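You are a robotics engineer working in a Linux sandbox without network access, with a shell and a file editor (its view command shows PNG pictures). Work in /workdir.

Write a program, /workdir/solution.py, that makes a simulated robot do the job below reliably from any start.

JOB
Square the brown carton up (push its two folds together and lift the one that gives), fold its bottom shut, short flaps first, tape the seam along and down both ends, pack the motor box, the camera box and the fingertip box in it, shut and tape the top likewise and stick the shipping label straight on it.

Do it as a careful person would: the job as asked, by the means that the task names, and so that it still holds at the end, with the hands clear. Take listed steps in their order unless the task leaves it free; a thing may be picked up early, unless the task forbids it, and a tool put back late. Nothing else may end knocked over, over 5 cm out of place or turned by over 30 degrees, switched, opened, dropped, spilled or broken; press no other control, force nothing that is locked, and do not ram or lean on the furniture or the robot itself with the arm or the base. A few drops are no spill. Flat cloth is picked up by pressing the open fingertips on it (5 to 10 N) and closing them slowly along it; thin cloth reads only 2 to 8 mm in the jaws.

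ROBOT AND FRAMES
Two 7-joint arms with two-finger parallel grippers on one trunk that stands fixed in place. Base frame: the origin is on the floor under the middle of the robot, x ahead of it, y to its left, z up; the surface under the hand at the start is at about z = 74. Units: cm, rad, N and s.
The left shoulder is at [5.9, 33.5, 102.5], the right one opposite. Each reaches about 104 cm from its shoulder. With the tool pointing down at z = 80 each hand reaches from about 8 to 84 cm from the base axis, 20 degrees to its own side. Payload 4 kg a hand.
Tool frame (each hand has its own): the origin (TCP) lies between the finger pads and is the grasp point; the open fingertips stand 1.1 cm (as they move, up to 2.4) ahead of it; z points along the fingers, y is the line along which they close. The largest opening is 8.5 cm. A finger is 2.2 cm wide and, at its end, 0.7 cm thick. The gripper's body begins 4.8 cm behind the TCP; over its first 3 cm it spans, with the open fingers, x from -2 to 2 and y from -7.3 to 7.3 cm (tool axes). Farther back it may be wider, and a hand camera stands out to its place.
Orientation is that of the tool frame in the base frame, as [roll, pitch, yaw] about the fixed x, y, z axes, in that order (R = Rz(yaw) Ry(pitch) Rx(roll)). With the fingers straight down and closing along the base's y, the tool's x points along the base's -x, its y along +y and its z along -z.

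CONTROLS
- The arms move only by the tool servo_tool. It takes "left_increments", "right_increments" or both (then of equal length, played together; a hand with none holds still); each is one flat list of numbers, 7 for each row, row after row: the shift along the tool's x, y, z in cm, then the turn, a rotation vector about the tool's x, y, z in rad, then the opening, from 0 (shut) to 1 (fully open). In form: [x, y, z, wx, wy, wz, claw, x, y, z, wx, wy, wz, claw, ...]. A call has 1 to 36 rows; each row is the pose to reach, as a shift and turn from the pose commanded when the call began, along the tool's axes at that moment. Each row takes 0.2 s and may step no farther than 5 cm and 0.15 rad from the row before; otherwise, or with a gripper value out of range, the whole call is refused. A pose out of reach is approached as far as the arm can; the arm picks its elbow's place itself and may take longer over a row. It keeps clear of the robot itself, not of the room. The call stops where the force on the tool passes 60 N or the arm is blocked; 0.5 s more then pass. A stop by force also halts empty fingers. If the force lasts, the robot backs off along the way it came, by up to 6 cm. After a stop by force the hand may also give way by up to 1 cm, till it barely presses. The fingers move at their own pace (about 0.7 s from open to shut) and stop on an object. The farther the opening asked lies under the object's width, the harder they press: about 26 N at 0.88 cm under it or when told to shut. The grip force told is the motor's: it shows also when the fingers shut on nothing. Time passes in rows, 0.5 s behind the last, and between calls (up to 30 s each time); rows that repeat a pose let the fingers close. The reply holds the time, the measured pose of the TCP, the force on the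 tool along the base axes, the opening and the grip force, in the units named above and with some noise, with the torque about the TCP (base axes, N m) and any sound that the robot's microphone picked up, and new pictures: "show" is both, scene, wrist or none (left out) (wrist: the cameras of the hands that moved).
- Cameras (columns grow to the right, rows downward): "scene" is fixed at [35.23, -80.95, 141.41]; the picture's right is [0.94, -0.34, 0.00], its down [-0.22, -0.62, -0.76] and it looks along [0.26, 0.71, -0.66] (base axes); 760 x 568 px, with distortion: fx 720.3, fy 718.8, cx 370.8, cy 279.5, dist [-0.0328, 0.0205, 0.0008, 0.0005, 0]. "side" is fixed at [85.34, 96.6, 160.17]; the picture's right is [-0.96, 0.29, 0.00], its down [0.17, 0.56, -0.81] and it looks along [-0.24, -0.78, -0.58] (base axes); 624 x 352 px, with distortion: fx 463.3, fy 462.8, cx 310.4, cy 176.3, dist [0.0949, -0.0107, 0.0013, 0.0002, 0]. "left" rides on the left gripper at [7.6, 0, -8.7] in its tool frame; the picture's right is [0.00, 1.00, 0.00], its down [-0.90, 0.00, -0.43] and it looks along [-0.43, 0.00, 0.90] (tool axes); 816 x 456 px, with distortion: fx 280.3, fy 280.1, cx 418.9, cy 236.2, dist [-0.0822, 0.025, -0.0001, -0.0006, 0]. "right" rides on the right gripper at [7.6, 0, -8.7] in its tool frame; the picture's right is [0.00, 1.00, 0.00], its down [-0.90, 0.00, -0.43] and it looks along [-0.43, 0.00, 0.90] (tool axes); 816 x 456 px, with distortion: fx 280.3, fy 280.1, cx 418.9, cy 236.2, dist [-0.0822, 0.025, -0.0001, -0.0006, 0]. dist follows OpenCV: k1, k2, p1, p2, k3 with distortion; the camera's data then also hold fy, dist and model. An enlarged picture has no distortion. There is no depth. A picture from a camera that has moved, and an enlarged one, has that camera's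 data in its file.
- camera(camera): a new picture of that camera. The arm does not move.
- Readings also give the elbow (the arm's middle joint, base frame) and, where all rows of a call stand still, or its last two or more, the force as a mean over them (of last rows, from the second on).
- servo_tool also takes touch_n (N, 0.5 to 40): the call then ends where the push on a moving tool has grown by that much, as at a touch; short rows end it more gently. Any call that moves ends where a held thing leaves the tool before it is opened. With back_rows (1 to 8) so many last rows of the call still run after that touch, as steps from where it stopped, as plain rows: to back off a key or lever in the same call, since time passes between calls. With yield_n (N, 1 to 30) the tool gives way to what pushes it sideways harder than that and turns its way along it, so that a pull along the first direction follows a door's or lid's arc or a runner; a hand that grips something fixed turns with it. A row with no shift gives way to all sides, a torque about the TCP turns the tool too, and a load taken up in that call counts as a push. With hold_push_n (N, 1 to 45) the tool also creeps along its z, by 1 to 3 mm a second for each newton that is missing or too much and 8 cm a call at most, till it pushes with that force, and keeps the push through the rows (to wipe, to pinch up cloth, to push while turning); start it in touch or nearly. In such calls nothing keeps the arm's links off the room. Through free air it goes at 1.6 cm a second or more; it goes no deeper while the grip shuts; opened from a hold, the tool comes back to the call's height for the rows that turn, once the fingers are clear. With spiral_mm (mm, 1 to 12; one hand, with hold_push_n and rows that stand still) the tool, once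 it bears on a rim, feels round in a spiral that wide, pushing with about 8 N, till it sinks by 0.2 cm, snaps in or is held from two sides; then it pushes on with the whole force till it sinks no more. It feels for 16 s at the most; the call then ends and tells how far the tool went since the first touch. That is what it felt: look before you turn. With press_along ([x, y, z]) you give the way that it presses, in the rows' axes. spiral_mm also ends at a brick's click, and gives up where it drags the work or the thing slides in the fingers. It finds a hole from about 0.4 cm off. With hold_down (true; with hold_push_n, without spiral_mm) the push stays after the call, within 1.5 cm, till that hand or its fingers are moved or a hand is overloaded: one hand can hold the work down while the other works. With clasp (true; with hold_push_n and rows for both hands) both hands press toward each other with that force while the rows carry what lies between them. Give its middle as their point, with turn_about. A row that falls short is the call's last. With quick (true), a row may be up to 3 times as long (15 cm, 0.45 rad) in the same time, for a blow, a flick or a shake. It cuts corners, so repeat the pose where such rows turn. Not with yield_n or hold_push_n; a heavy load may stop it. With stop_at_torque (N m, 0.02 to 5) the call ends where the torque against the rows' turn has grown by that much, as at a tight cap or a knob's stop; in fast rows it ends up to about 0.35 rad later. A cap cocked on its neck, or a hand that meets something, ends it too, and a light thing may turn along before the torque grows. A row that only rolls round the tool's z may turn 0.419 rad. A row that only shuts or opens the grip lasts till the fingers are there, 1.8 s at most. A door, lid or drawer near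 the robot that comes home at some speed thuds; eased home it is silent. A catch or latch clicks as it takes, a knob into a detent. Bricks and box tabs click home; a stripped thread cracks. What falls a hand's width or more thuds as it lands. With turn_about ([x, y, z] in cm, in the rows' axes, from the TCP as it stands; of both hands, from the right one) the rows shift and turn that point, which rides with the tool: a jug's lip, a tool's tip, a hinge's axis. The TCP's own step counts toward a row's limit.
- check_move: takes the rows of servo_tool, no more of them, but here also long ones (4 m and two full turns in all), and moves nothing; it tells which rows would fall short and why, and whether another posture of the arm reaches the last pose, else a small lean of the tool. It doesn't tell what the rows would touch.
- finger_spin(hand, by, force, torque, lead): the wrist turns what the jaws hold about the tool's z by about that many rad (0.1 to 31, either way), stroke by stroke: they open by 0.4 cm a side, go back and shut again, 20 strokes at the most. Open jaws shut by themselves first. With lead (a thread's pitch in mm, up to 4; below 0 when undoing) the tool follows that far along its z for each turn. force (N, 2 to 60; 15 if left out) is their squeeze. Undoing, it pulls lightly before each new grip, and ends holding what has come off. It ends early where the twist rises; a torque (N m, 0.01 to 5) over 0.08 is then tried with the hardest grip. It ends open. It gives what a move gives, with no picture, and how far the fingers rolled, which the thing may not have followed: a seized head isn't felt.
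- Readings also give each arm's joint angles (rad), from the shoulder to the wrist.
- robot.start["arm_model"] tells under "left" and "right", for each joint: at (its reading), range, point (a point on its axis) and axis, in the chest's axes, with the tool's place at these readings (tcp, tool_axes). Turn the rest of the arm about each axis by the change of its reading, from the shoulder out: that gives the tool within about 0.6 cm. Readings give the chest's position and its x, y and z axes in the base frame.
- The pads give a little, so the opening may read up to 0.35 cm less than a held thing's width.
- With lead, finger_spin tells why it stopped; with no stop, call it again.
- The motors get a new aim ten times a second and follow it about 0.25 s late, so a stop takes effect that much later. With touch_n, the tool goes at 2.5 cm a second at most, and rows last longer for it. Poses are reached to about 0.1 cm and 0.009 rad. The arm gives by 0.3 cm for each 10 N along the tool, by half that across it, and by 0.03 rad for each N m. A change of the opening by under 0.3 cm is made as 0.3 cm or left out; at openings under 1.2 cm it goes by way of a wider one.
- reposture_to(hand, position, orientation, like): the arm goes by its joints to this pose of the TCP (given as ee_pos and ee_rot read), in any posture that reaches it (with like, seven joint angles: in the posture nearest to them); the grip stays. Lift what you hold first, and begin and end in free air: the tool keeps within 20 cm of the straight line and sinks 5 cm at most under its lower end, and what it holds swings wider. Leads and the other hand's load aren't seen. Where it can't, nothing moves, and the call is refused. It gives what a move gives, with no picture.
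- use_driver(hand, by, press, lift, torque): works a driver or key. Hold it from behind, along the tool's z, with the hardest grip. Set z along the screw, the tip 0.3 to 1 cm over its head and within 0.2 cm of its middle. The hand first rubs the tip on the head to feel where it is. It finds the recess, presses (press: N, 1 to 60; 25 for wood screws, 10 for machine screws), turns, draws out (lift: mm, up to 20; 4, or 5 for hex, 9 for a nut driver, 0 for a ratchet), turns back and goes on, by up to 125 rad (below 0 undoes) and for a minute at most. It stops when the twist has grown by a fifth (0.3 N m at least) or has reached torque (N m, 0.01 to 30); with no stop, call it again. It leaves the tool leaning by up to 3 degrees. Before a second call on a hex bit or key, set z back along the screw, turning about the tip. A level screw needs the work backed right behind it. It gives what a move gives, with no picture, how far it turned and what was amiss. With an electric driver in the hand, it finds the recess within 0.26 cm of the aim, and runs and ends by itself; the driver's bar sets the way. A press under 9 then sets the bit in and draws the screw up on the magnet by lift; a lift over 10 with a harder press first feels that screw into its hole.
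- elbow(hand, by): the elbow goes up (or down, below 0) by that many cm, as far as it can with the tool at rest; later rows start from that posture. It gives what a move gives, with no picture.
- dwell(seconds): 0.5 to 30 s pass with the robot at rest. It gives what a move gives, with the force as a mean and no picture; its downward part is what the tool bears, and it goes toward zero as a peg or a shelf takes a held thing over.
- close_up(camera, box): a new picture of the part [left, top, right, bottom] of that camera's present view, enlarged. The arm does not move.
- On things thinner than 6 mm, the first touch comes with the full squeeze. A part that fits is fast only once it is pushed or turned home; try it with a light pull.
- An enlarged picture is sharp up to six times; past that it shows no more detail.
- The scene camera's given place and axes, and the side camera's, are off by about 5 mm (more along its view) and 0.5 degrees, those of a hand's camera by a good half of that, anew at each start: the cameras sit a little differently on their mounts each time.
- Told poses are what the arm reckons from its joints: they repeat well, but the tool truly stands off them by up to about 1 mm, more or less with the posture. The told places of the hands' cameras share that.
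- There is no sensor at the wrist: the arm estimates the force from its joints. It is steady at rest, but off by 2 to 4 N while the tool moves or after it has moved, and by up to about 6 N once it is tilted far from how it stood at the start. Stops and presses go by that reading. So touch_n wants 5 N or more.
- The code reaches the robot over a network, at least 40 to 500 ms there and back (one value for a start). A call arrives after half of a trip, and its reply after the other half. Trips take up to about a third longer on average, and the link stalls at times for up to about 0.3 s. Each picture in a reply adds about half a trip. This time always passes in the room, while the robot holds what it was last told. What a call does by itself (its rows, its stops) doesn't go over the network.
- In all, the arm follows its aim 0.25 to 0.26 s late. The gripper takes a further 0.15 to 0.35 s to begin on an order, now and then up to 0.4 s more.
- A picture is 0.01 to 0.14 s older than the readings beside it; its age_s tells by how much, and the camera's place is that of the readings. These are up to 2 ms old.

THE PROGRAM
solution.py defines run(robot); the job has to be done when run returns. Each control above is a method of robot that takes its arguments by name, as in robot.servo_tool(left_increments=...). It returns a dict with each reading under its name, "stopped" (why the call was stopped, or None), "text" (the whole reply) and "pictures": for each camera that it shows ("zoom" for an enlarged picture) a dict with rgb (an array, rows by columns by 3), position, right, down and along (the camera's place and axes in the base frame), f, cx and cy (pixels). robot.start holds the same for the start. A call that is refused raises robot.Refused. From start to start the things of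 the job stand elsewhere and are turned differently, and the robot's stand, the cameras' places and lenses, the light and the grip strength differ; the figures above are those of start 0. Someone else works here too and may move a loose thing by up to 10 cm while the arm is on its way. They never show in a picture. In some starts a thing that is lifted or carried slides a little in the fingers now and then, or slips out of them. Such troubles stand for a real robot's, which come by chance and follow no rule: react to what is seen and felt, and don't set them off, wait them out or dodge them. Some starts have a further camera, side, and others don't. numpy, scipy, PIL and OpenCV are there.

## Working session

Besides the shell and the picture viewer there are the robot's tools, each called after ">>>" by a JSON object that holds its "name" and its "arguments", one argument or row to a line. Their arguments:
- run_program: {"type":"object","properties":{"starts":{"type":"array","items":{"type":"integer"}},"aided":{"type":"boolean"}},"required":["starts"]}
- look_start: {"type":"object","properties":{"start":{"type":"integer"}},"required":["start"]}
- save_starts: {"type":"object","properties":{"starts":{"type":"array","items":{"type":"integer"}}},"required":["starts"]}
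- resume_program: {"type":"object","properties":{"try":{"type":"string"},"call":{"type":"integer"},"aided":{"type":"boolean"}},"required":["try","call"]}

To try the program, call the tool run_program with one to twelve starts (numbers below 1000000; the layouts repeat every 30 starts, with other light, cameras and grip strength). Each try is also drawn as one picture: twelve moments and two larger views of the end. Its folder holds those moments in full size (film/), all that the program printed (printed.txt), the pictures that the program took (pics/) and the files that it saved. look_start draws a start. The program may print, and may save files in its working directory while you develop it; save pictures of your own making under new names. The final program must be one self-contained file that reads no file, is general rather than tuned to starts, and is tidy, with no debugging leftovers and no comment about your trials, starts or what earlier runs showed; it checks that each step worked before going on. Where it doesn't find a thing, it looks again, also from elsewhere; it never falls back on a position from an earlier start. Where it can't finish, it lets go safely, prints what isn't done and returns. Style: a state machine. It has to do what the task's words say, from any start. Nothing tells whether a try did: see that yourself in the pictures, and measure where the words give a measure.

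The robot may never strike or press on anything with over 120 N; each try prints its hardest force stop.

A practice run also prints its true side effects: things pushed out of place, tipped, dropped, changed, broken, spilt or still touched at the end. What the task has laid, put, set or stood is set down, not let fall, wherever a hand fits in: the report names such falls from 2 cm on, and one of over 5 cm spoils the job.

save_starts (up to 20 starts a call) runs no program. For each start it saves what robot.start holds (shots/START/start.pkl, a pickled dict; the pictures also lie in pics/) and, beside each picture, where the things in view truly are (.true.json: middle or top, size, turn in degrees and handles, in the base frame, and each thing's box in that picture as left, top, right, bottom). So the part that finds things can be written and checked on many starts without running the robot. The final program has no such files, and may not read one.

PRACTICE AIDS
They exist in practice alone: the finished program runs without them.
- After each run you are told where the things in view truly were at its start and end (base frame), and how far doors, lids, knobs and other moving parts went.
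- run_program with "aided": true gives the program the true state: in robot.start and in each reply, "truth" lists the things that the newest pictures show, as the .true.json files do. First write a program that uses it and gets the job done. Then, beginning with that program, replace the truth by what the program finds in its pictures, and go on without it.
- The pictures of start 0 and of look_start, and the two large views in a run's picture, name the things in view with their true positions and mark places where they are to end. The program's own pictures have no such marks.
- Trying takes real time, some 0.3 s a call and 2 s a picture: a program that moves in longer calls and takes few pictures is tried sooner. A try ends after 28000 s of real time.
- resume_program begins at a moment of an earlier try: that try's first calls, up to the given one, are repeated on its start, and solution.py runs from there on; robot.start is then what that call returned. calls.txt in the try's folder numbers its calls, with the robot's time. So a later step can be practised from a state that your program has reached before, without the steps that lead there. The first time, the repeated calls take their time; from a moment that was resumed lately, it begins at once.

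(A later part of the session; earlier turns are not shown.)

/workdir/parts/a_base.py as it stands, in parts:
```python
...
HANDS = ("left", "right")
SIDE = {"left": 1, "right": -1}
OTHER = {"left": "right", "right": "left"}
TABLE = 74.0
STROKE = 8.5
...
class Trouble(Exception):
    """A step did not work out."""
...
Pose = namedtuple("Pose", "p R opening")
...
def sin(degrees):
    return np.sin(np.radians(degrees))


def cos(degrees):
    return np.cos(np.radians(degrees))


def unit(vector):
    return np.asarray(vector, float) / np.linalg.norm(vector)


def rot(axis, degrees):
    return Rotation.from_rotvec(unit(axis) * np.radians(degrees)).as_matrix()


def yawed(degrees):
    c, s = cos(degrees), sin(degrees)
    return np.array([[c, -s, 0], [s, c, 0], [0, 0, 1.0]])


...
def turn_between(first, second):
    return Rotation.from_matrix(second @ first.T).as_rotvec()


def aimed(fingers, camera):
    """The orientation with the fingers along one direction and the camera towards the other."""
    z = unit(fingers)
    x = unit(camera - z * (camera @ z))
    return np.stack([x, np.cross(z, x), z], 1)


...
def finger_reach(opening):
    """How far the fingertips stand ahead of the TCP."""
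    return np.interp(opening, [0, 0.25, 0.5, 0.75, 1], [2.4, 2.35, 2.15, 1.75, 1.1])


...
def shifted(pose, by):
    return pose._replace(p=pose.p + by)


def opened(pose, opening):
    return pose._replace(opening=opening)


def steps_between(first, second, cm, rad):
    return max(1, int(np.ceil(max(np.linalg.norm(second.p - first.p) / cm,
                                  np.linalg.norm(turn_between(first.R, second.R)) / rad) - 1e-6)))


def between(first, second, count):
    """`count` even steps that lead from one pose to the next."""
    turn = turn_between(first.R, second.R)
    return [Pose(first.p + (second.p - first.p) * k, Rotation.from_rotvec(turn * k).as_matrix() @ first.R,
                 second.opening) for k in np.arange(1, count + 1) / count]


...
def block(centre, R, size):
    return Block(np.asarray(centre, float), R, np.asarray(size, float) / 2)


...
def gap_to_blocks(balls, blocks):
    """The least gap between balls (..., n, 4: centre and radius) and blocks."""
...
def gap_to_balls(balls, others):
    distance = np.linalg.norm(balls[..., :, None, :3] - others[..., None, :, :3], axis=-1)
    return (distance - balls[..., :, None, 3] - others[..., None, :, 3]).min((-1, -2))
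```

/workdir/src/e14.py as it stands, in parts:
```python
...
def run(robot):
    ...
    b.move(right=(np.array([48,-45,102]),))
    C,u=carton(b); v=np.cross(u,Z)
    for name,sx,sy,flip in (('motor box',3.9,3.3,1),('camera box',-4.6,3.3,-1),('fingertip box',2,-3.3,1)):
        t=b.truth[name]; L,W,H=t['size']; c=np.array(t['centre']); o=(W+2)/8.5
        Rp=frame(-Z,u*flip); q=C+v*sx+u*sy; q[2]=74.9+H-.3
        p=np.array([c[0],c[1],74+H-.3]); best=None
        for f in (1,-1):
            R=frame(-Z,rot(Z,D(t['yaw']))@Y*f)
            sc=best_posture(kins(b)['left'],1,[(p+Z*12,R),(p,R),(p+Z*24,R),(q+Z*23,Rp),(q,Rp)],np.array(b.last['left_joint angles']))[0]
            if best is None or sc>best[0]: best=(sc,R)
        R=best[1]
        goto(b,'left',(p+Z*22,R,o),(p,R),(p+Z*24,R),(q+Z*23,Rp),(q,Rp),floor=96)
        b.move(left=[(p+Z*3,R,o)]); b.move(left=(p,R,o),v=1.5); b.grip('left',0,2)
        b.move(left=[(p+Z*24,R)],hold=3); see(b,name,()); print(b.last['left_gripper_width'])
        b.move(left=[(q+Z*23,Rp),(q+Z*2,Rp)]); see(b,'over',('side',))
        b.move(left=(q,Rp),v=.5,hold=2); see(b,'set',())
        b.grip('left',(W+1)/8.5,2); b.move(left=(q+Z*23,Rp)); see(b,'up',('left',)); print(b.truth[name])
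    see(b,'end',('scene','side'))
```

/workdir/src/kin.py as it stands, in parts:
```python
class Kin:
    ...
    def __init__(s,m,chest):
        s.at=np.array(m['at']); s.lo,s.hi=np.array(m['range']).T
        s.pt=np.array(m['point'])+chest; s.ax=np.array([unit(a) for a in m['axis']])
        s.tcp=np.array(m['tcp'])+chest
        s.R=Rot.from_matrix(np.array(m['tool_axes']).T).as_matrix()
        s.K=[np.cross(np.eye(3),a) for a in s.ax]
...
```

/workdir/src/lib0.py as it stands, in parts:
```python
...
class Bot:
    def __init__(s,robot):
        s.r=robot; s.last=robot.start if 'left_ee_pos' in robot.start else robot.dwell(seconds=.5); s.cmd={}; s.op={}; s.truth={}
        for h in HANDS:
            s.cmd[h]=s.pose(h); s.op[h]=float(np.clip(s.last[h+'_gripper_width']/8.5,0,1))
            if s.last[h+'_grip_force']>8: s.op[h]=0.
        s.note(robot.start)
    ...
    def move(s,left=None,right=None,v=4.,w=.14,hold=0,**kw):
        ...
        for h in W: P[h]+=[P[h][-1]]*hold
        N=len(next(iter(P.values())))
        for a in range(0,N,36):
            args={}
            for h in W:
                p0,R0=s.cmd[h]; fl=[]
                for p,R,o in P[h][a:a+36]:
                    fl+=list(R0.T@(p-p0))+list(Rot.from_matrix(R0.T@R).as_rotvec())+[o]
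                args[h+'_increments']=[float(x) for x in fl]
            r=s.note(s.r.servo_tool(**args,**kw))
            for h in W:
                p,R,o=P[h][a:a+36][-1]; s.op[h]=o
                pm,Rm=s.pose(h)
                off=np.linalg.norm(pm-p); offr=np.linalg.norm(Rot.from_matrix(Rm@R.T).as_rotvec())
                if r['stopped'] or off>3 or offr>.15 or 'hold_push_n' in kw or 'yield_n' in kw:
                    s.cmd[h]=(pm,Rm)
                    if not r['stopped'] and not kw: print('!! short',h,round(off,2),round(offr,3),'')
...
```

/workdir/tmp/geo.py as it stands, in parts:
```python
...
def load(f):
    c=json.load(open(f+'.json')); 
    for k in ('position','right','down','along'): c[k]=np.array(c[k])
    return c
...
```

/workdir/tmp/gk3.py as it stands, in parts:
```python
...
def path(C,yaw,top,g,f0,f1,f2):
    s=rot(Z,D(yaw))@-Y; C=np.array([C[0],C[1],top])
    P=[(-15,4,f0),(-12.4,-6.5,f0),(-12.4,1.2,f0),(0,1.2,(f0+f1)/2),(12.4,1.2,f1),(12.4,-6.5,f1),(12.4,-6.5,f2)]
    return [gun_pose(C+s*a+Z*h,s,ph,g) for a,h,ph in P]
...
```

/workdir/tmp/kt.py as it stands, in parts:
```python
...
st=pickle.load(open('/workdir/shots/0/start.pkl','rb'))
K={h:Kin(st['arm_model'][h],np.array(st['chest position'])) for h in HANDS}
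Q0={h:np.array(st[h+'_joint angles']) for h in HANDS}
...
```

View /workdir/tmp/m.png

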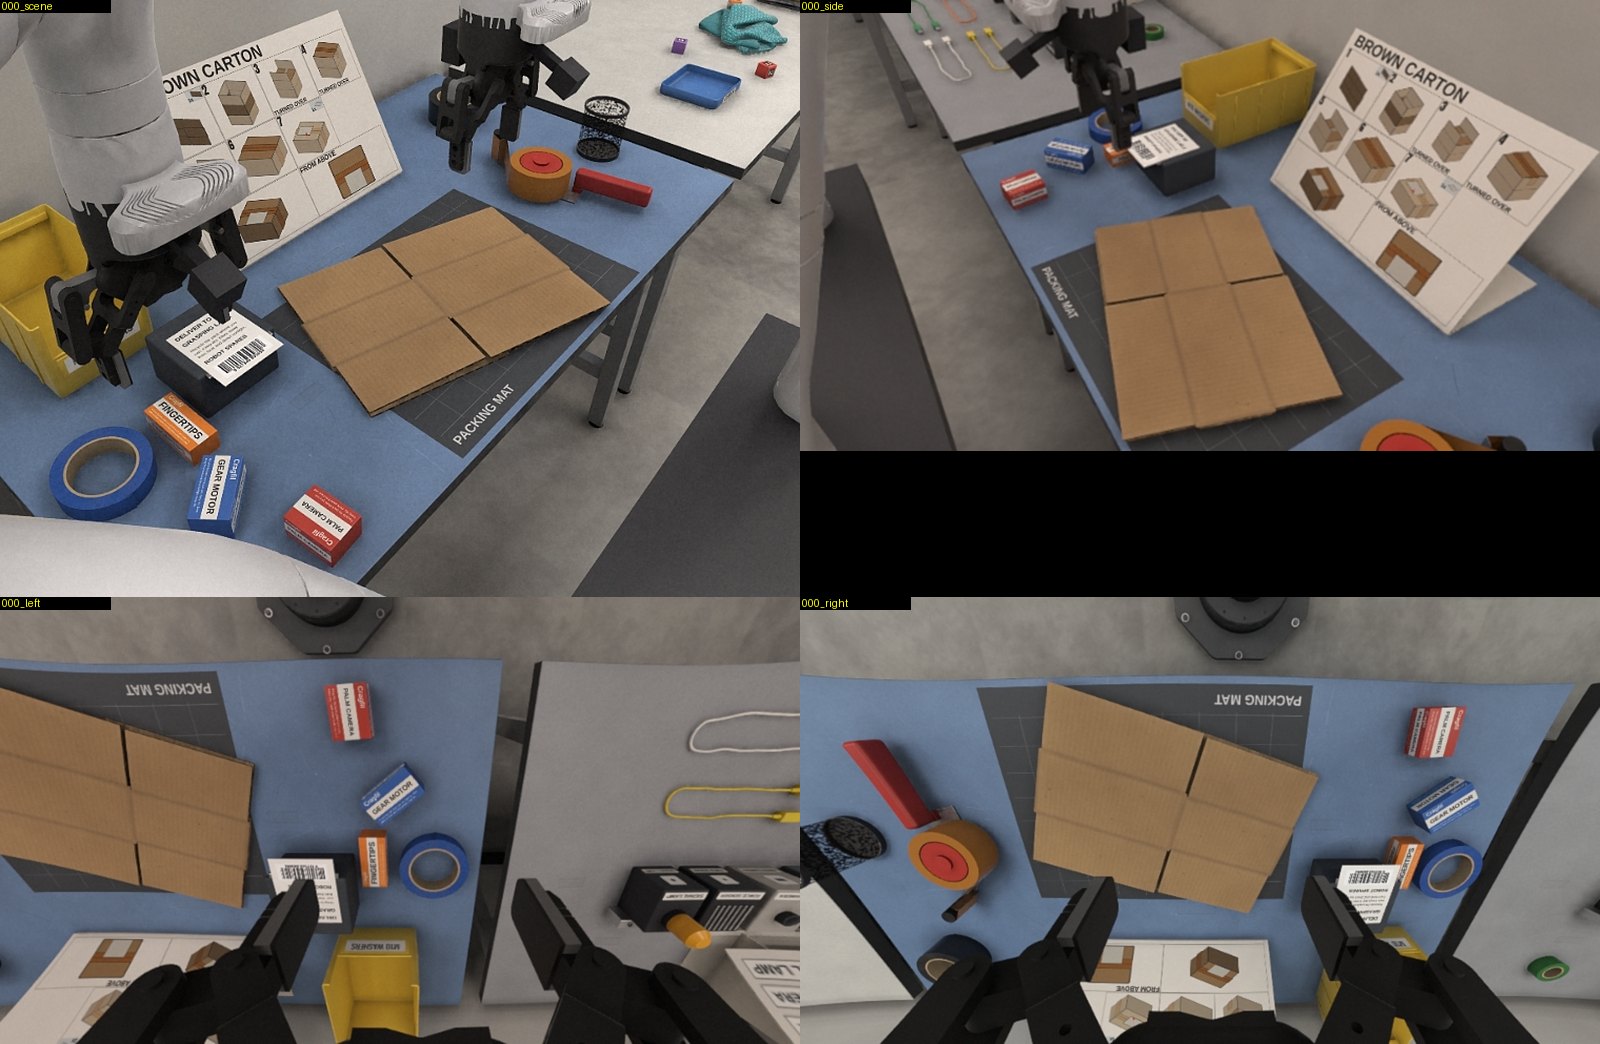

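View /workdir/runs/036_start17/film.png

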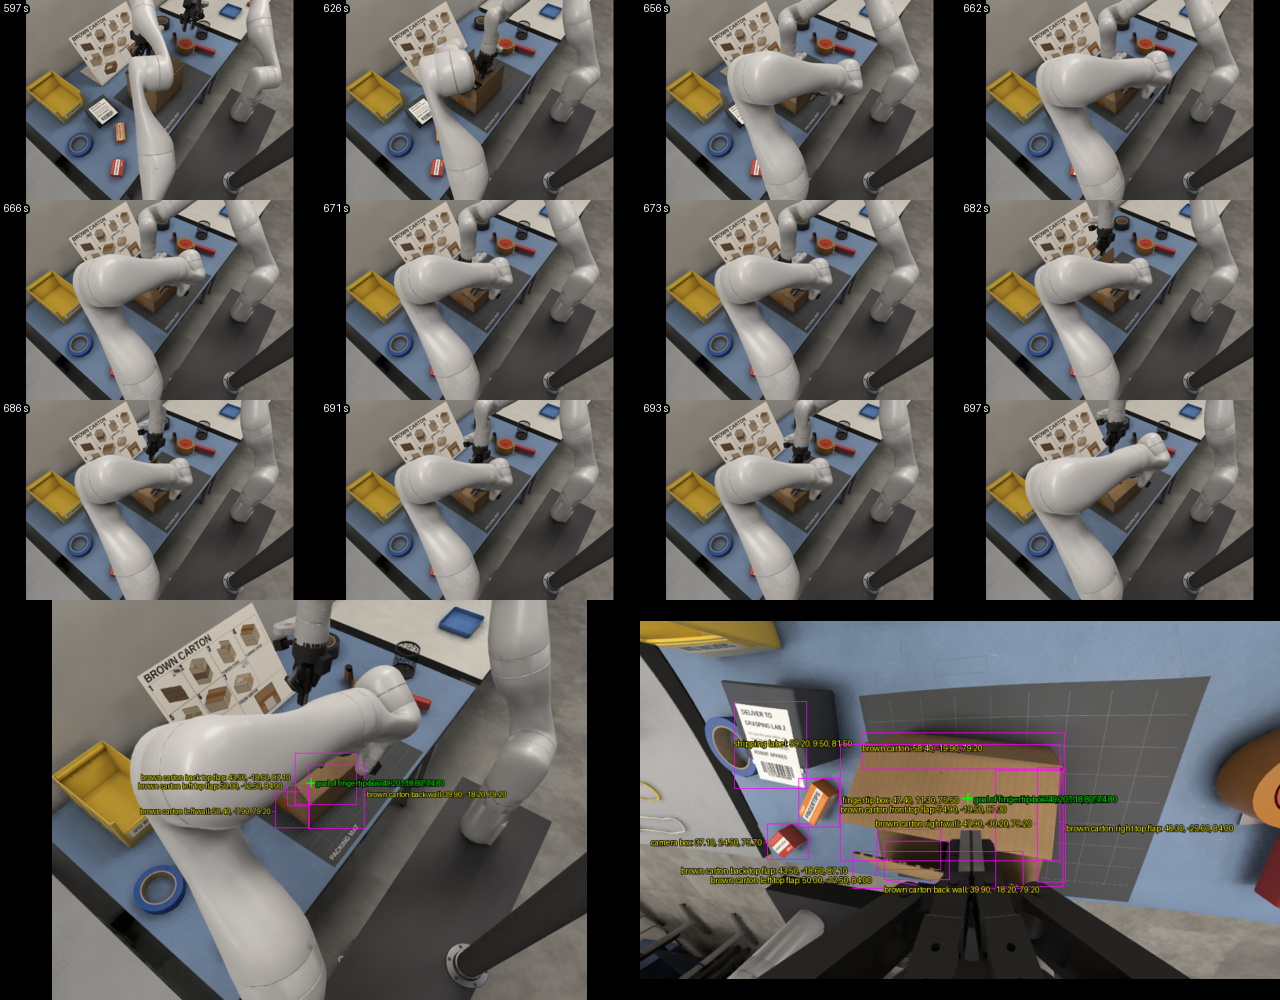

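```bash
cd /workdir && cat > parts/b_arm.py <<'EOF'


# -------------------------------------------------------------------------------------------------- arms

# Balls that cover a hand, in tool axes: x, y when shut, y when open, z when shut, z when open, radius.
FINGER_BALLS = [(x, s * 0.45, s * 4.7, z, z - 1.3, 0.6) for s in (1, -1) for z in (1.85, 0.7, -0.5) for x in (0.55, -0.55)]
HAND_BALLS = np.array(
    FINGER_BALLS
    + [(0, s * shut, s * wide, z, z_wide, r) for s in (1, -1) for shut, wide, z, z_wide, r in (
        (1.3, 5.6, -2.3, -3.0, 1.3), (3.1, 6.1, -4.2, -4.4, 1.4), (4.9, 5.9, -6.2, -6.2, 1.5), (4.6, 5.4, -8.3, -8.3, 1.7),
        (1.6, 1.6, -6.9, -6.9, 2.2))]
    + [(x, y, y, z, z, r) for x, y, z, r in (
        (0, 0, -11.5, 3.9), (0, 0, -15, 3.9), (0, 0, -19, 3.9), (0, 0, -23, 4.1), (0, 0, -27, 4.6), (0, 0, -31, 5.2),
        (-4.1, 1, -9.2, 1.6), (-4.1, -1, -9.2, 1.6), (-4.1, 1, -10.8, 1.6), (-4.1, -1, -10.8, 1.6),
        (8.05, 0, -9.65, 2.1), (5, 0, -11, 1.5), (5.6, 2.7, -14.9, 2.3), (5.6, 0, -14.9, 2.3), (5.6, -2.7, -14.9, 2.3))])
FINGERS = len(FINGER_BALLS)
NO_LOAD = np.zeros((0, 4))
POSTURE_SEEDS = np.array([(swing, 0.8, -0.8 * swing, 1.4, twist, bend, roll)
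                          for swing in (-0.5, 0.5) for twist, bend in ((0, 1), (0, -1), (2.2, 1), (-2.2, 1), (2.2, -1), (-2.2, -1))
                          for roll in (-1.8, 1.8)])

Plan = namedtuple("Plan", "cost index path postures balls")


def hand_balls(p, R, opening, load=NO_LOAD):
    """The balls of hands at poses given as arrays, followed by those of what they hold."""
    x, y_shut, y_open, z_shut, z_open, radius = HAND_BALLS.T
    opening = np.asarray(opening, float)[..., None]
    drawn_in = (finger_reach(0) - finger_reach(opening)) / (finger_reach(0) - finger_reach(1))
    local = np.stack(np.broadcast_arrays(x, y_shut + (y_open - y_shut) * opening, z_shut + (z_open - z_shut) * drawn_in, radius), -1)
    local = np.concatenate([local, np.broadcast_to(load, local.shape[:-2] + load.shape)], -2)
    centres = local[..., :3] @ np.swapaxes(R, -1, -2) + p[..., None, :]
    return np.concatenate([centres, np.broadcast_to(local[..., 3:], centres.shape[:-1] + (1,))], -1)


def crowding(gap, wanted):
    """The cost of a gap that is smaller than wanted; it grows steeply towards contact."""
    return np.maximum(wanted - gap, 0) * 2.0 / wanted + np.maximum(0.8 - gap, 0) * 8


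class Arm:
    """Kinematics of one arm, for many postures at a time."""

    def __init__(self, model, chest, chest_axes):
        self.zero, (self.low, self.high) = np.array(model["at"]), np.array(model["range"]).T
        self.points = np.array(model["point"]) @ chest_axes + chest
        self.axes = np.array([unit(axis) for axis in model["axis"]]) @ chest_axes
        self.tcp = np.array(model["tcp"]) @ chest_axes + chest
        self.tool = Rotation.from_matrix((np.array(model["tool_axes"]) @ chest_axes).T).as_matrix()
        self.cross = [np.cross(np.eye(3), axis) for axis in self.axes]
        self.shoulder = self.points[1]
        self.column = np.array([[*(self.shoulder - Z * drop), 6.5] for drop in (0, 8, 16, 24)])

    def forward(self, q):
        R, shift, points, axes = np.broadcast_to(np.eye(3), (len(q), 3, 3)), 0, [], []
        for point, axis, K, angle in zip(self.points, self.axes, self.cross, (q - self.zero).T[:, :, None, None]):
            points.append(R @ point + shift)
            axes.append(R @ axis)
            R = R @ (np.eye(3) + np.sin(angle) * K + (1 - np.cos(angle)) * (K @ K))
            shift = points[-1] - R @ point
        return R @ self.tcp + shift, R @ self.tool, np.stack(points, 1), np.stack(axes, 1)

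    def solve(self, p, R, q, rounds):
        """Leads postures to poses by least joint motion, away from the limits; also tells which arrive."""
        for done in range(rounds + 1):
            tcp, tool, points, axes = self.forward(q)
            error = np.c_[(p - tcp) / 30, Rotation.from_matrix(R @ tool.transpose(0, 2, 1)).as_rotvec()]
            size = np.linalg.norm(error, axis=1, keepdims=True)
            if done == rounds:
                return q, size[:, 0] < 0.008
            J = np.concatenate([np.cross(axes, tcp[:, None] - points) / 30, axes], 2)
            inverse = J @ np.linalg.inv(J.transpose(0, 2, 1) @ J + 1e-3 * np.eye(6))
            pull = -0.08 * ((2 * q - self.low - self.high) / (self.high - self.low)) ** 5
            wanted = error * np.minimum(1, 0.4 / np.maximum(size, 1e-9)) - np.einsum("nij,ni->nj", J, pull)
            q = np.clip(q + pull + np.einsum("nij,nj->ni", inverse, wanted), self.low, self.high)

    def balls(self, q, opening, load=NO_LOAD):
        """The balls of the hand, its load, the forearm and the upper arm."""
        tcp, tool, points, _ = self.forward(q.reshape(-1, 7))
        shares = np.linspace(0.2, 1, 5)[:, None]
        wrist, elbow, shoulder = (points[:, joint, None] for joint in (5, 3, 1))
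        links = np.concatenate([wrist + (elbow - wrist) * shares, elbow + (shoulder - elbow) * shares], 1)
        balls = np.concatenate([hand_balls(tcp, tool, np.broadcast_to(opening, q.shape[:-1]).ravel(), load),
                                np.concatenate([links, np.full(links.shape[:2] + (1,), 5.4)], 2)], 1)
        return balls.reshape(q.shape[:-1] + balls.shape[1:])

    def strain(self, q):
        """The cost of postures near a joint limit, with a straight wrist, or with the elbow low."""
        margin = np.minimum(q - self.low, self.high - q).min(-1)
        return (np.maximum(0.35 - margin, 0) * 8 + np.maximum(0.1 - margin, 0) * 40
                + np.maximum(0.3 - np.abs(q[..., 5]), 0) * 4 + np.maximum(q[..., 1] - 1.5, 0) * 3)


class Rig:
    """Moves the two arms: plans postures for paths, travels between them and plays the paths."""

    def __init__(self, robot):
        self.robot, self.reading, self.sounds = robot, robot.start, []
        chest = np.array(self.reading["chest position"], float), np.array(self.reading["chest axes"], float)
        self.arms = {hand: Arm(robot.start["arm_model"][hand], *chest) for hand in HANDS}
        self.aim = {hand: self.pose(hand) for hand in HANDS}
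        self.load = dict.fromkeys(HANDS, NO_LOAD)

    def note(self, reply):
        if "left_ee_pos" in reply:
            self.reading = reply
        self.sounds += [line for line in reply.get("text", "").split("\n") if line.startswith("heard")]
        return reply

    def width(self, hand):
        return self.reading[hand + "_gripper_width"]

    def force(self, hand):
        return np.array(self.reading[hand + "_force"], float)

    def posture(self, hand):
        return np.array(self.reading[hand + "_joint angles"], float)

    def pose(self, hand):
        return Pose(np.array(self.reading[hand + "_ee_pos"], float), Rotation.from_euler("xyz", self.reading[hand + "_ee_rot"]).as_matrix(),
                    float(np.clip(self.width(hand) / STROKE, 0, 1)))

    def balls(self, hand, load=NO_LOAD):
        return self.arms[hand].balls(self.posture(hand), self.pose(hand).opening, load)

    def resync(self, hand):
        self.aim[hand] = opened(self.pose(hand), self.aim[hand].opening)

    def move(self, paths, cm=4.0, rad=0.14, rest=0, **options):
        """Plays paths of equally many poses, {hand: poses}, together. Returns why it ended early, or None."""
        rows = {hand: [self.aim[hand]] for hand in paths}
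        for poses in zip(*paths.values()):
            count = max(steps_between(rows[hand][-1], pose, cm, rad) for hand, pose in zip(paths, poses))
            for hand, pose in zip(paths, poses):
                rows[hand] += between(rows[hand][-1], pose, count)
        rows = {hand: poses[1:] + poses[-1:] * rest for hand, poses in rows.items()}
        for first in range(0, len(next(iter(rows.values()))), 36):
            part = {hand: poses[first:first + 36] for hand, poses in rows.items()}
            increments = {hand + "_increments": self.increments(self.aim[hand], poses) for hand, poses in part.items()}
            stopped = self.note(self.robot.servo_tool(**increments, **options))["stopped"]
            for hand, poses in part.items():
                self.aim[hand], pose = poses[-1], self.pose(hand)
                give = 0.6 + 0.1 * np.linalg.norm(self.force(hand))
                if not stopped and steps_between(pose, poses[-1], give, 0.06 + give / 15) > 1:
                    stopped = f"the {hand} hand fell short"
            if stopped:
                for hand in HANDS:
                    self.resync(hand)
                return stopped
        return None

    @staticmethod
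    def increments(start, poses):
        return [float(value) for pose in poses for value in (
            *(pose.p - start.p) @ start.R, *turn_between(start.R, pose.R) @ start.R, np.clip(pose.opening, 0, 1))]

    def play(self, paths, **options):
        """Like move, for paths that must be played to their end."""
        stopped = self.move(paths, **options)
        if stopped:
            raise Trouble(stopped)

    def release(self, paths, **options):
        """Like play, for hands that let go of something, which is reported as a stop."""
        for _ in range(2):
            stopped = self.move(paths, **options)
            if not stopped or "left the tool" not in stopped:
                break
        if stopped:
            raise Trouble(stopped)

    def grip(self, hand, opening):
        self.move({hand: [opened(self.aim[hand], opening)]}, rest=2)
        return self.width(hand)

    # Planning

    def room(self, hand, balls, blocks):
        """The gap between an arm and the blocks, the table, and the two columns."""
        gap = np.minimum(gap_to_blocks(balls, blocks), (balls[..., FINGERS:, 2] - balls[..., FINGERS:, 3]).min(-1) - TABLE + 0.8)
        gap = np.minimum(gap, gap_to_balls(balls[..., FINGERS:, :], self.arms[OTHER[hand]].column) - 1.5)
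        return np.minimum(gap, gap_to_balls(balls[..., FINGERS:-10, :], self.arms[hand].column) - 1.5)

    def rate(self, hand, options, blocks, load=NO_LOAD, tried=24, from_here=False):
        """Plans for options (cost, path) with equally many poses: one for each posture that can follow, best first."""
        arm = self.arms[hand]
        dense = [path[:1] + [pose for a, b in zip(path, path[1:]) for pose in between(a, b, 3)] for _, path in options]
        p, R, opening = (np.array([[pose[field] for pose in path] for path in dense], float) for field in range(3))
        costs = np.array([cost for cost, _ in options], float)
        reach = np.linalg.norm(p - R[..., 2] * 31 - arm.shoulder, axis=-1)
        rough = (costs + crowding(gap_to_blocks(hand_balls(p, R, opening), blocks).min(1), 3)
                 + np.maximum(reach.max(1) - 70, 0) + np.maximum(27 - reach.min(1), 0))
        seeds = self.posture(hand)[None] if from_here else np.vstack([self.posture(hand), POSTURE_SEEDS])
        chosen = np.argsort(rough)[:tried]
        index = np.repeat(chosen, len(seeds))
        q, arrived = arm.solve(p[index, 0], R[index, 0], np.tile(seeds, (len(chosen), 1)), 24)
        keep = np.flatnonzero(arrived & (q[:, 1] > -0.1))
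        keep = keep[np.unique(np.c_[index[keep], np.round(q[keep] / 0.5)], axis=0, return_index=True)[1]]
        index, postures = index[keep], q[keep][:, None]
        for step in range(1, p.shape[1]):
            if len(index):
                q, arrived = arm.solve(p[index, step], R[index, step], postures[:, -1], 4)
                index, postures = index[arrived], np.concatenate([postures, q[:, None]], 1)[arrived]
        if not len(index):
            return []
        balls = arm.balls(postures, opening[index], load)
        gap = self.room(hand, balls, blocks).min(1)
        total = costs[index] + crowding(gap, 3) + arm.strain(postures).max(1) + 0.06 * np.abs(postures[:, 0] - seeds[0]).sum(1)
        return [Plan(total[k], index[k], options[index[k]][1], postures[k], balls[k]) for k in np.argsort(total) if gap[k] > 0]

    def plan(self, hand, options, blocks, **more):
        plans = self.rate(hand, options, blocks, **more)
        if not plans:
            raise Trouble(f"the {hand} arm has no way to do it")
        return plans[0]

    @staticmethod
    def pair(plans):
        """The best two plans, one for each hand, that keep the arms apart when they are played together."""
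        best = None
        for left, right in product(*(varied(plans[hand]) for hand in HANDS)):
            cost = left.cost + right.cost
            if best is None or cost < best[0]:
                gap = gap_to_balls(left.balls, right.balls).min()
                if gap > 0.3 and (best is None or cost + crowding(gap - 1, 4) < best[0]):
                    best = cost + crowding(gap - 1, 4), {"left": left, "right": right}
        return best

    def plan_both(self, options, blocks):
        best = self.pair({hand: self.rate(hand, options[hand], blocks, self.load[hand]) for hand in HANDS})
        if best is None:
            raise Trouble("the two arms have no way to do it")
        return best[1]

    # Travelling

    def route(self, hand, goal, blocks):
        """Postures that lead by straight joint motions to a goal posture, well clear of everything; or None."""
        arm, start, other = self.arms[hand], self.posture(hand), self.balls(OTHER[hand], self.load[OTHER[hand]])

        def gaps(postures):
            balls = arm.balls(postures, self.pose(hand).opening, self.load[hand])
            return np.minimum(self.room(hand, balls, blocks), gap_to_balls(balls[..., FINGERS::2, :], other[FINGERS::2]) - 1.5)

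        least = min(2.0, gaps(np.array([start, goal])).min() - 0.3)
        shares = np.linspace(0, 1, 12)[:, None]
        random = np.random.default_rng(0)
        ends = arm.forward(np.array([start, goal]))
        for spread, count in ((0, 1), (0.1, 40), (0.3, 100), (0.6, 200)):
            vias = start + (goal - start) * np.array([[1 / 3], [2 / 3]]) + np.zeros((count, 1, 1))
            if spread:
                vias = start + (goal - start) * np.sort(random.uniform(-0.1, 1.1, (count, 2, 1)), 1)
                vias += random.normal(size=(count, 1, 7)) * spread + random.normal(size=(count, 2, 7)) * spread / 3
                for k, height in enumerate((6, 12, 20)):
                    vias[k] = arm.solve(ends[0] + Z * height, ends[1], np.array([start, goal]), 8)[0]
            stops = np.concatenate([np.tile(start, (count, 1, 1)), np.clip(vias, arm.low + 0.1, arm.high - 0.1), np.tile(goal, (count, 1, 1))], 1)
            legs = np.diff(stops, axis=1)
            gap = gaps(stops[:, :3, None] + legs[:, :, None] * shares).reshape(count, -1)
            cost = np.abs(legs).max(2).sum(1) + 2 * np.maximum(4 - gap, 0).mean(1) + 1000 * (gap.min(1) < least)
            if cost.min() < 1000:
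                return list(stops[cost.argmin()]) if spread else [start, goal]
        return None

    def swing(self, hand, start, goal, depth=0):
        """One straight joint motion, in pieces where the tool would bow too far for a single call."""
        tcp, tool, _, _ = self.arms[hand].forward(np.linspace(start, goal, 9))
        bow = np.linalg.norm(tcp - np.linspace(tcp[0], tcp[-1], 9), axis=1).max()
        if depth >= 3 or (bow < 16 and tcp[:, 2].min() > min(tcp[0, 2], tcp[-1, 2]) - 3.5):
            try:
                stopped = self.note(self.robot.reposture_to(hand=hand, position=tcp[-1].tolist(), like=goal.tolist(),
                                                            orientation=Rotation.from_matrix(tool[-1]).as_euler("xyz").tolist()))["stopped"]
                self.resync(hand)
                if stopped:
                    raise Trouble(stopped)
                return
            except self.robot.Refused as refusal:
                if depth >= 3:
                    raise Trouble(str(refusal))
        self.swing(hand, start, (start + goal) / 2, depth + 1)
        self.swing(hand, (start + goal) / 2, goal, depth + 1)

    def travel(self, hand, plan, blocks):
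        """Brings a hand to the start of its plan; False if the way is barred."""
        stops = self.route(hand, plan.postures[0], blocks)
        for start, goal in zip(stops or [], (stops or [])[1:]):
            if np.abs(goal - start).max() > 0.02:
                self.swing(hand, start, goal)
        return stops is not None

    def park(self, hand, blocks):
        """Takes an arm out of the other's way, to its own side."""
        options = [(0, [Pose(np.array([x, SIDE[hand] * 46.0, 112]), aimed(-Z, yawed(turn) @ X), self.aim[hand].opening)])
                   for x in (36, 42) for turn in range(0, 360, 90)]
        if not self.travel(hand, self.plan(hand, options, blocks, load=self.load[hand]), blocks):
            raise Trouble(f"the {hand} arm cannot get out of the way")

    def begin(self, plans, blocks, settle=True):
        """Brings the hands to the starts of their plans, {hand: plan}; an arm that is in the way yields."""
        def hindered(hand):
            needed = plans[hand].balls[:1] if len(plans) > 1 else plans[hand].balls
            return gap_to_balls(needed, self.balls(OTHER[hand], self.load[OTHER[hand]])).min() < 4

        waiting = sorted(plans, key=hindered)
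        for hand in waiting:
            yields = hand == waiting[0]
            if yields and hindered(hand) or not self.travel(hand, plans[hand], blocks):
                if yields:
                    self.park(OTHER[hand], blocks)
                if not self.travel(hand, plans[hand], blocks):
                    raise Trouble(f"the {hand} arm finds no way there")
        if settle:
            self.play({hand: plan.path[:1] for hand, plan in plans.items()})


def varied(plans, each=2, most=16):
    """The best plans, with only a few postures for each option."""
    counts, kept = {}, []
    for plan in plans:
        counts[plan.index] = counts.get(plan.index, 0) + 1
        if counts[plan.index] <= each:
            kept.append(plan)
    return kept[:most]
EOF
python3 - <<'EOF'
import pickle,sys,time
exec(open('/workdir/parts/a_base.py').read()+open('/workdir/parts/b_arm.py').read())
st=pickle.load(open('/workdir/shots/0/start.pkl','rb'))
print([k for k in st]); print({k:(v if k!='rgb' else v.shape) for k,v in st['pictures']['left'].items()})
class R_: start=st
rig=Rig(R_)
for h in HANDS:
    print(rig.arms[h].forward(rig.posture(h)[None])[0],rig.pose(h).p, rig.arms[h].shoulder)
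t=time.time()
opts=[(0,[Pose(np.array([45,y,z]),aimed(-Z,yawed(a)@X),0.) for z in (110,100,90,80,90,100,110)]) for y in (0,10,20) for a in range(0,360,45)]
pl=rig.rate('left',opts,[block([60,0,80],np.eye(3),[10,10,10])]*12); print(len(pl),time.time()-t,[(round(p.cost,2),p.index) for p in pl[:10]])
t=time.time(); print(rig.route('left',pl[40].postures[0],[block([60,0,80],np.eye(3),[10,10,10])]*12),time.time()-t)
import numpy as np
for s in range(30):
    st=pickle.load(open(f'/workdir/shots/{s}/start.pkl','rb')); print(s,st['chest position'],st['left_ee_pos'],st['right_ee_pos'],np.round(st['left_ee_rot'],1)) if s%4==0 else 0
EOF
```

```text
['stopped', 'text', 'clock', 'left_ee_pos', 'left_ee_rot', 'left_force', 'left_wrist_torque', 'left_gripper_width', 'left_grip_force', 'left_joint angles', 'left_elbow', 'right_ee_pos', 'right_ee_rot', 'right_force', 'right_wrist_torque', 'right_gripper_width', 'right_grip_force', 'right_joint angles', 'right_elbow', 'chest position', 'chest axes', 'pictures', 'arm_model']
{'position': array([ 43.38,  19.06, 111.63]), 'right': array([1.0e-04, 1.0e+00, 1.4e-03]), 'down': array([ 9.019e-01, -6.000e-04,  4.321e-01]), 'along': array([ 0.4321,  0.0012, -0.9019]), 'f': 280.3, 'cx': 418.9, 'cy': 236.2, 'fy': 280.1, 'dist': array([-0.0822,  0.025 , -0.0001, -0.0006,  0.    ]), 'model': 'radial', 'age_s': 0.024, 'rgb': (456, 816, 3)}
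[[ 50.8612999   19.09157225 102.91953247]] [ 50.91  19.05 102.96] [  5.906588  33.532372 102.49    ]
[[ 49.90301616 -21.55235791  98.72127087]] [ 49.94 -21.59  98.74] [  5.843404 -33.507664 102.49    ]
241 0.6283173561096191 [(np.float64(0.04), np.int64(20)), (np.float64(0.05), np.int64(12)), (np.float64(0.06), np.int64(12)), (np.float64(0.08), np.int64(12)), (np.float64(0.08), np.int64(21)), (np.float64(0.08), np.int64(12)), (np.float64(0.09), np.int64(21)), (np.float64(0.1), np.int64(13)), (np.float64(0.1), np.int64(4)), (np.float64(0.11), np.int64(4))]
[array([-0.138,  0.494, -0.712,  1.388,  0.323,  1.377,  2.564]), array([ 0.36719786,  0.35051451, -0.24893824,  1.26766587,  0.08473724,
        1.53348676,  0.18105255])] 0.004844188690185547
0 [-0.01, 0.0, 102.49] [50.91, 19.05, 102.96] [49.94, -21.59, 98.74] [-3.1  0.  -3.1]
4 [-0.02, -0.01, 102.5] [48.44, 24.59, 102.35] [43.48, -14.95, 105.26] [-3.1  0.  -3.1]
8 [-0.0, 0.01, 102.48] [52.78, 13.04, 99.02] [47.26, -33.05, 105.17] [-3.1  0.  -3.1]
12 [0.0, -0.0, 102.48] [52.85, 12.64, 101.19] [45.35, -29.92, 109.02] [-3.1  0.  -3.1]
16 [-0.02, 0.02, 102.48] [42.4, 17.69, 108.99] [42.95, -16.53, 108.75] [-3.1  0.   3.1]
20 [0.01, -0.01, 102.47] [52.3, 14.85, 103.57] [52.04, -34.96, 99.23] [-3.1  0.  -3.1]
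24 [-0.01, -0.0, 102.48] [45.18, 8.67, 104.64] [43.17, -32.92, 109.04] [-3.1  0.  -3.1]
28 [0.01, -0.01, 102.47] [48.72, 24.1, 106.63] [43.83, -13.83, 109.3] [ 3.1  0.  -3.1]
```

```bash
cd /workdir && cat >> parts/c_vision.py <<'EOF'
EOF
mkdir -p dev && cat > dev/survey.py <<'EOF'
import pickle
CAMERA = np.array([7.6, 0, -8.7])
def looking(target, azimuth, elevation, distance, upright=1):
    out = yawed(azimuth) @ X
    back = out * cos(elevation) + Z * sin(elevation)
    R = aimed(-back, (Z * cos(elevation) - out * sin(elevation)) * upright) @ rot(Y, 12)
    return Pose(target + back * distance - R @ CAMERA, R, 1.0)
def run(robot):
    rig=Rig(robot); out=[]
    blocks=[block([80,0,88],np.eye(3),[42,200,30]),block([40,0,80],np.eye(3),[60,200,14])]
    def balls(): return np.vstack([rig.balls(h) for h in HANDS])
    for h in HANDS: out.append((h,robot.start['pictures'][h],balls()))
    rig.play({h:[shifted(rig.aim[h],Z*max(0,108-rig.aim[h].p[2]))] for h in HANDS})
    for az,el,up in ((180,68,-1),(90,72,1),(180,82,1)):
        opts={h:[(0,[looking(np.array([50,y,76.]),az*SIDE[h],el,46,up)])] for h,y in (('left',10),('right',-38))}
        plans=rig.plan_both(opts,blocks); rig.begin(plans,blocks,settle=False)
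        for h in HANDS:
            print(h,np.round(plans[h].postures[0],2),np.round(rig.posture(h),2),np.round(rig.pose(h).p-plans[h].path[0].p,2),rig.reading['clock'])
            r=rig.note(robot.camera(camera=h)); out.append((h,r['pictures'][h],balls()))
    print([k for k in r])
    pickle.dump(out,open('views.pkl','wb'))
EOF
cat parts/a_base.py parts/b_arm.py parts/c_vision.py dev/survey.py > solution.py
```

```text
(no output)
```

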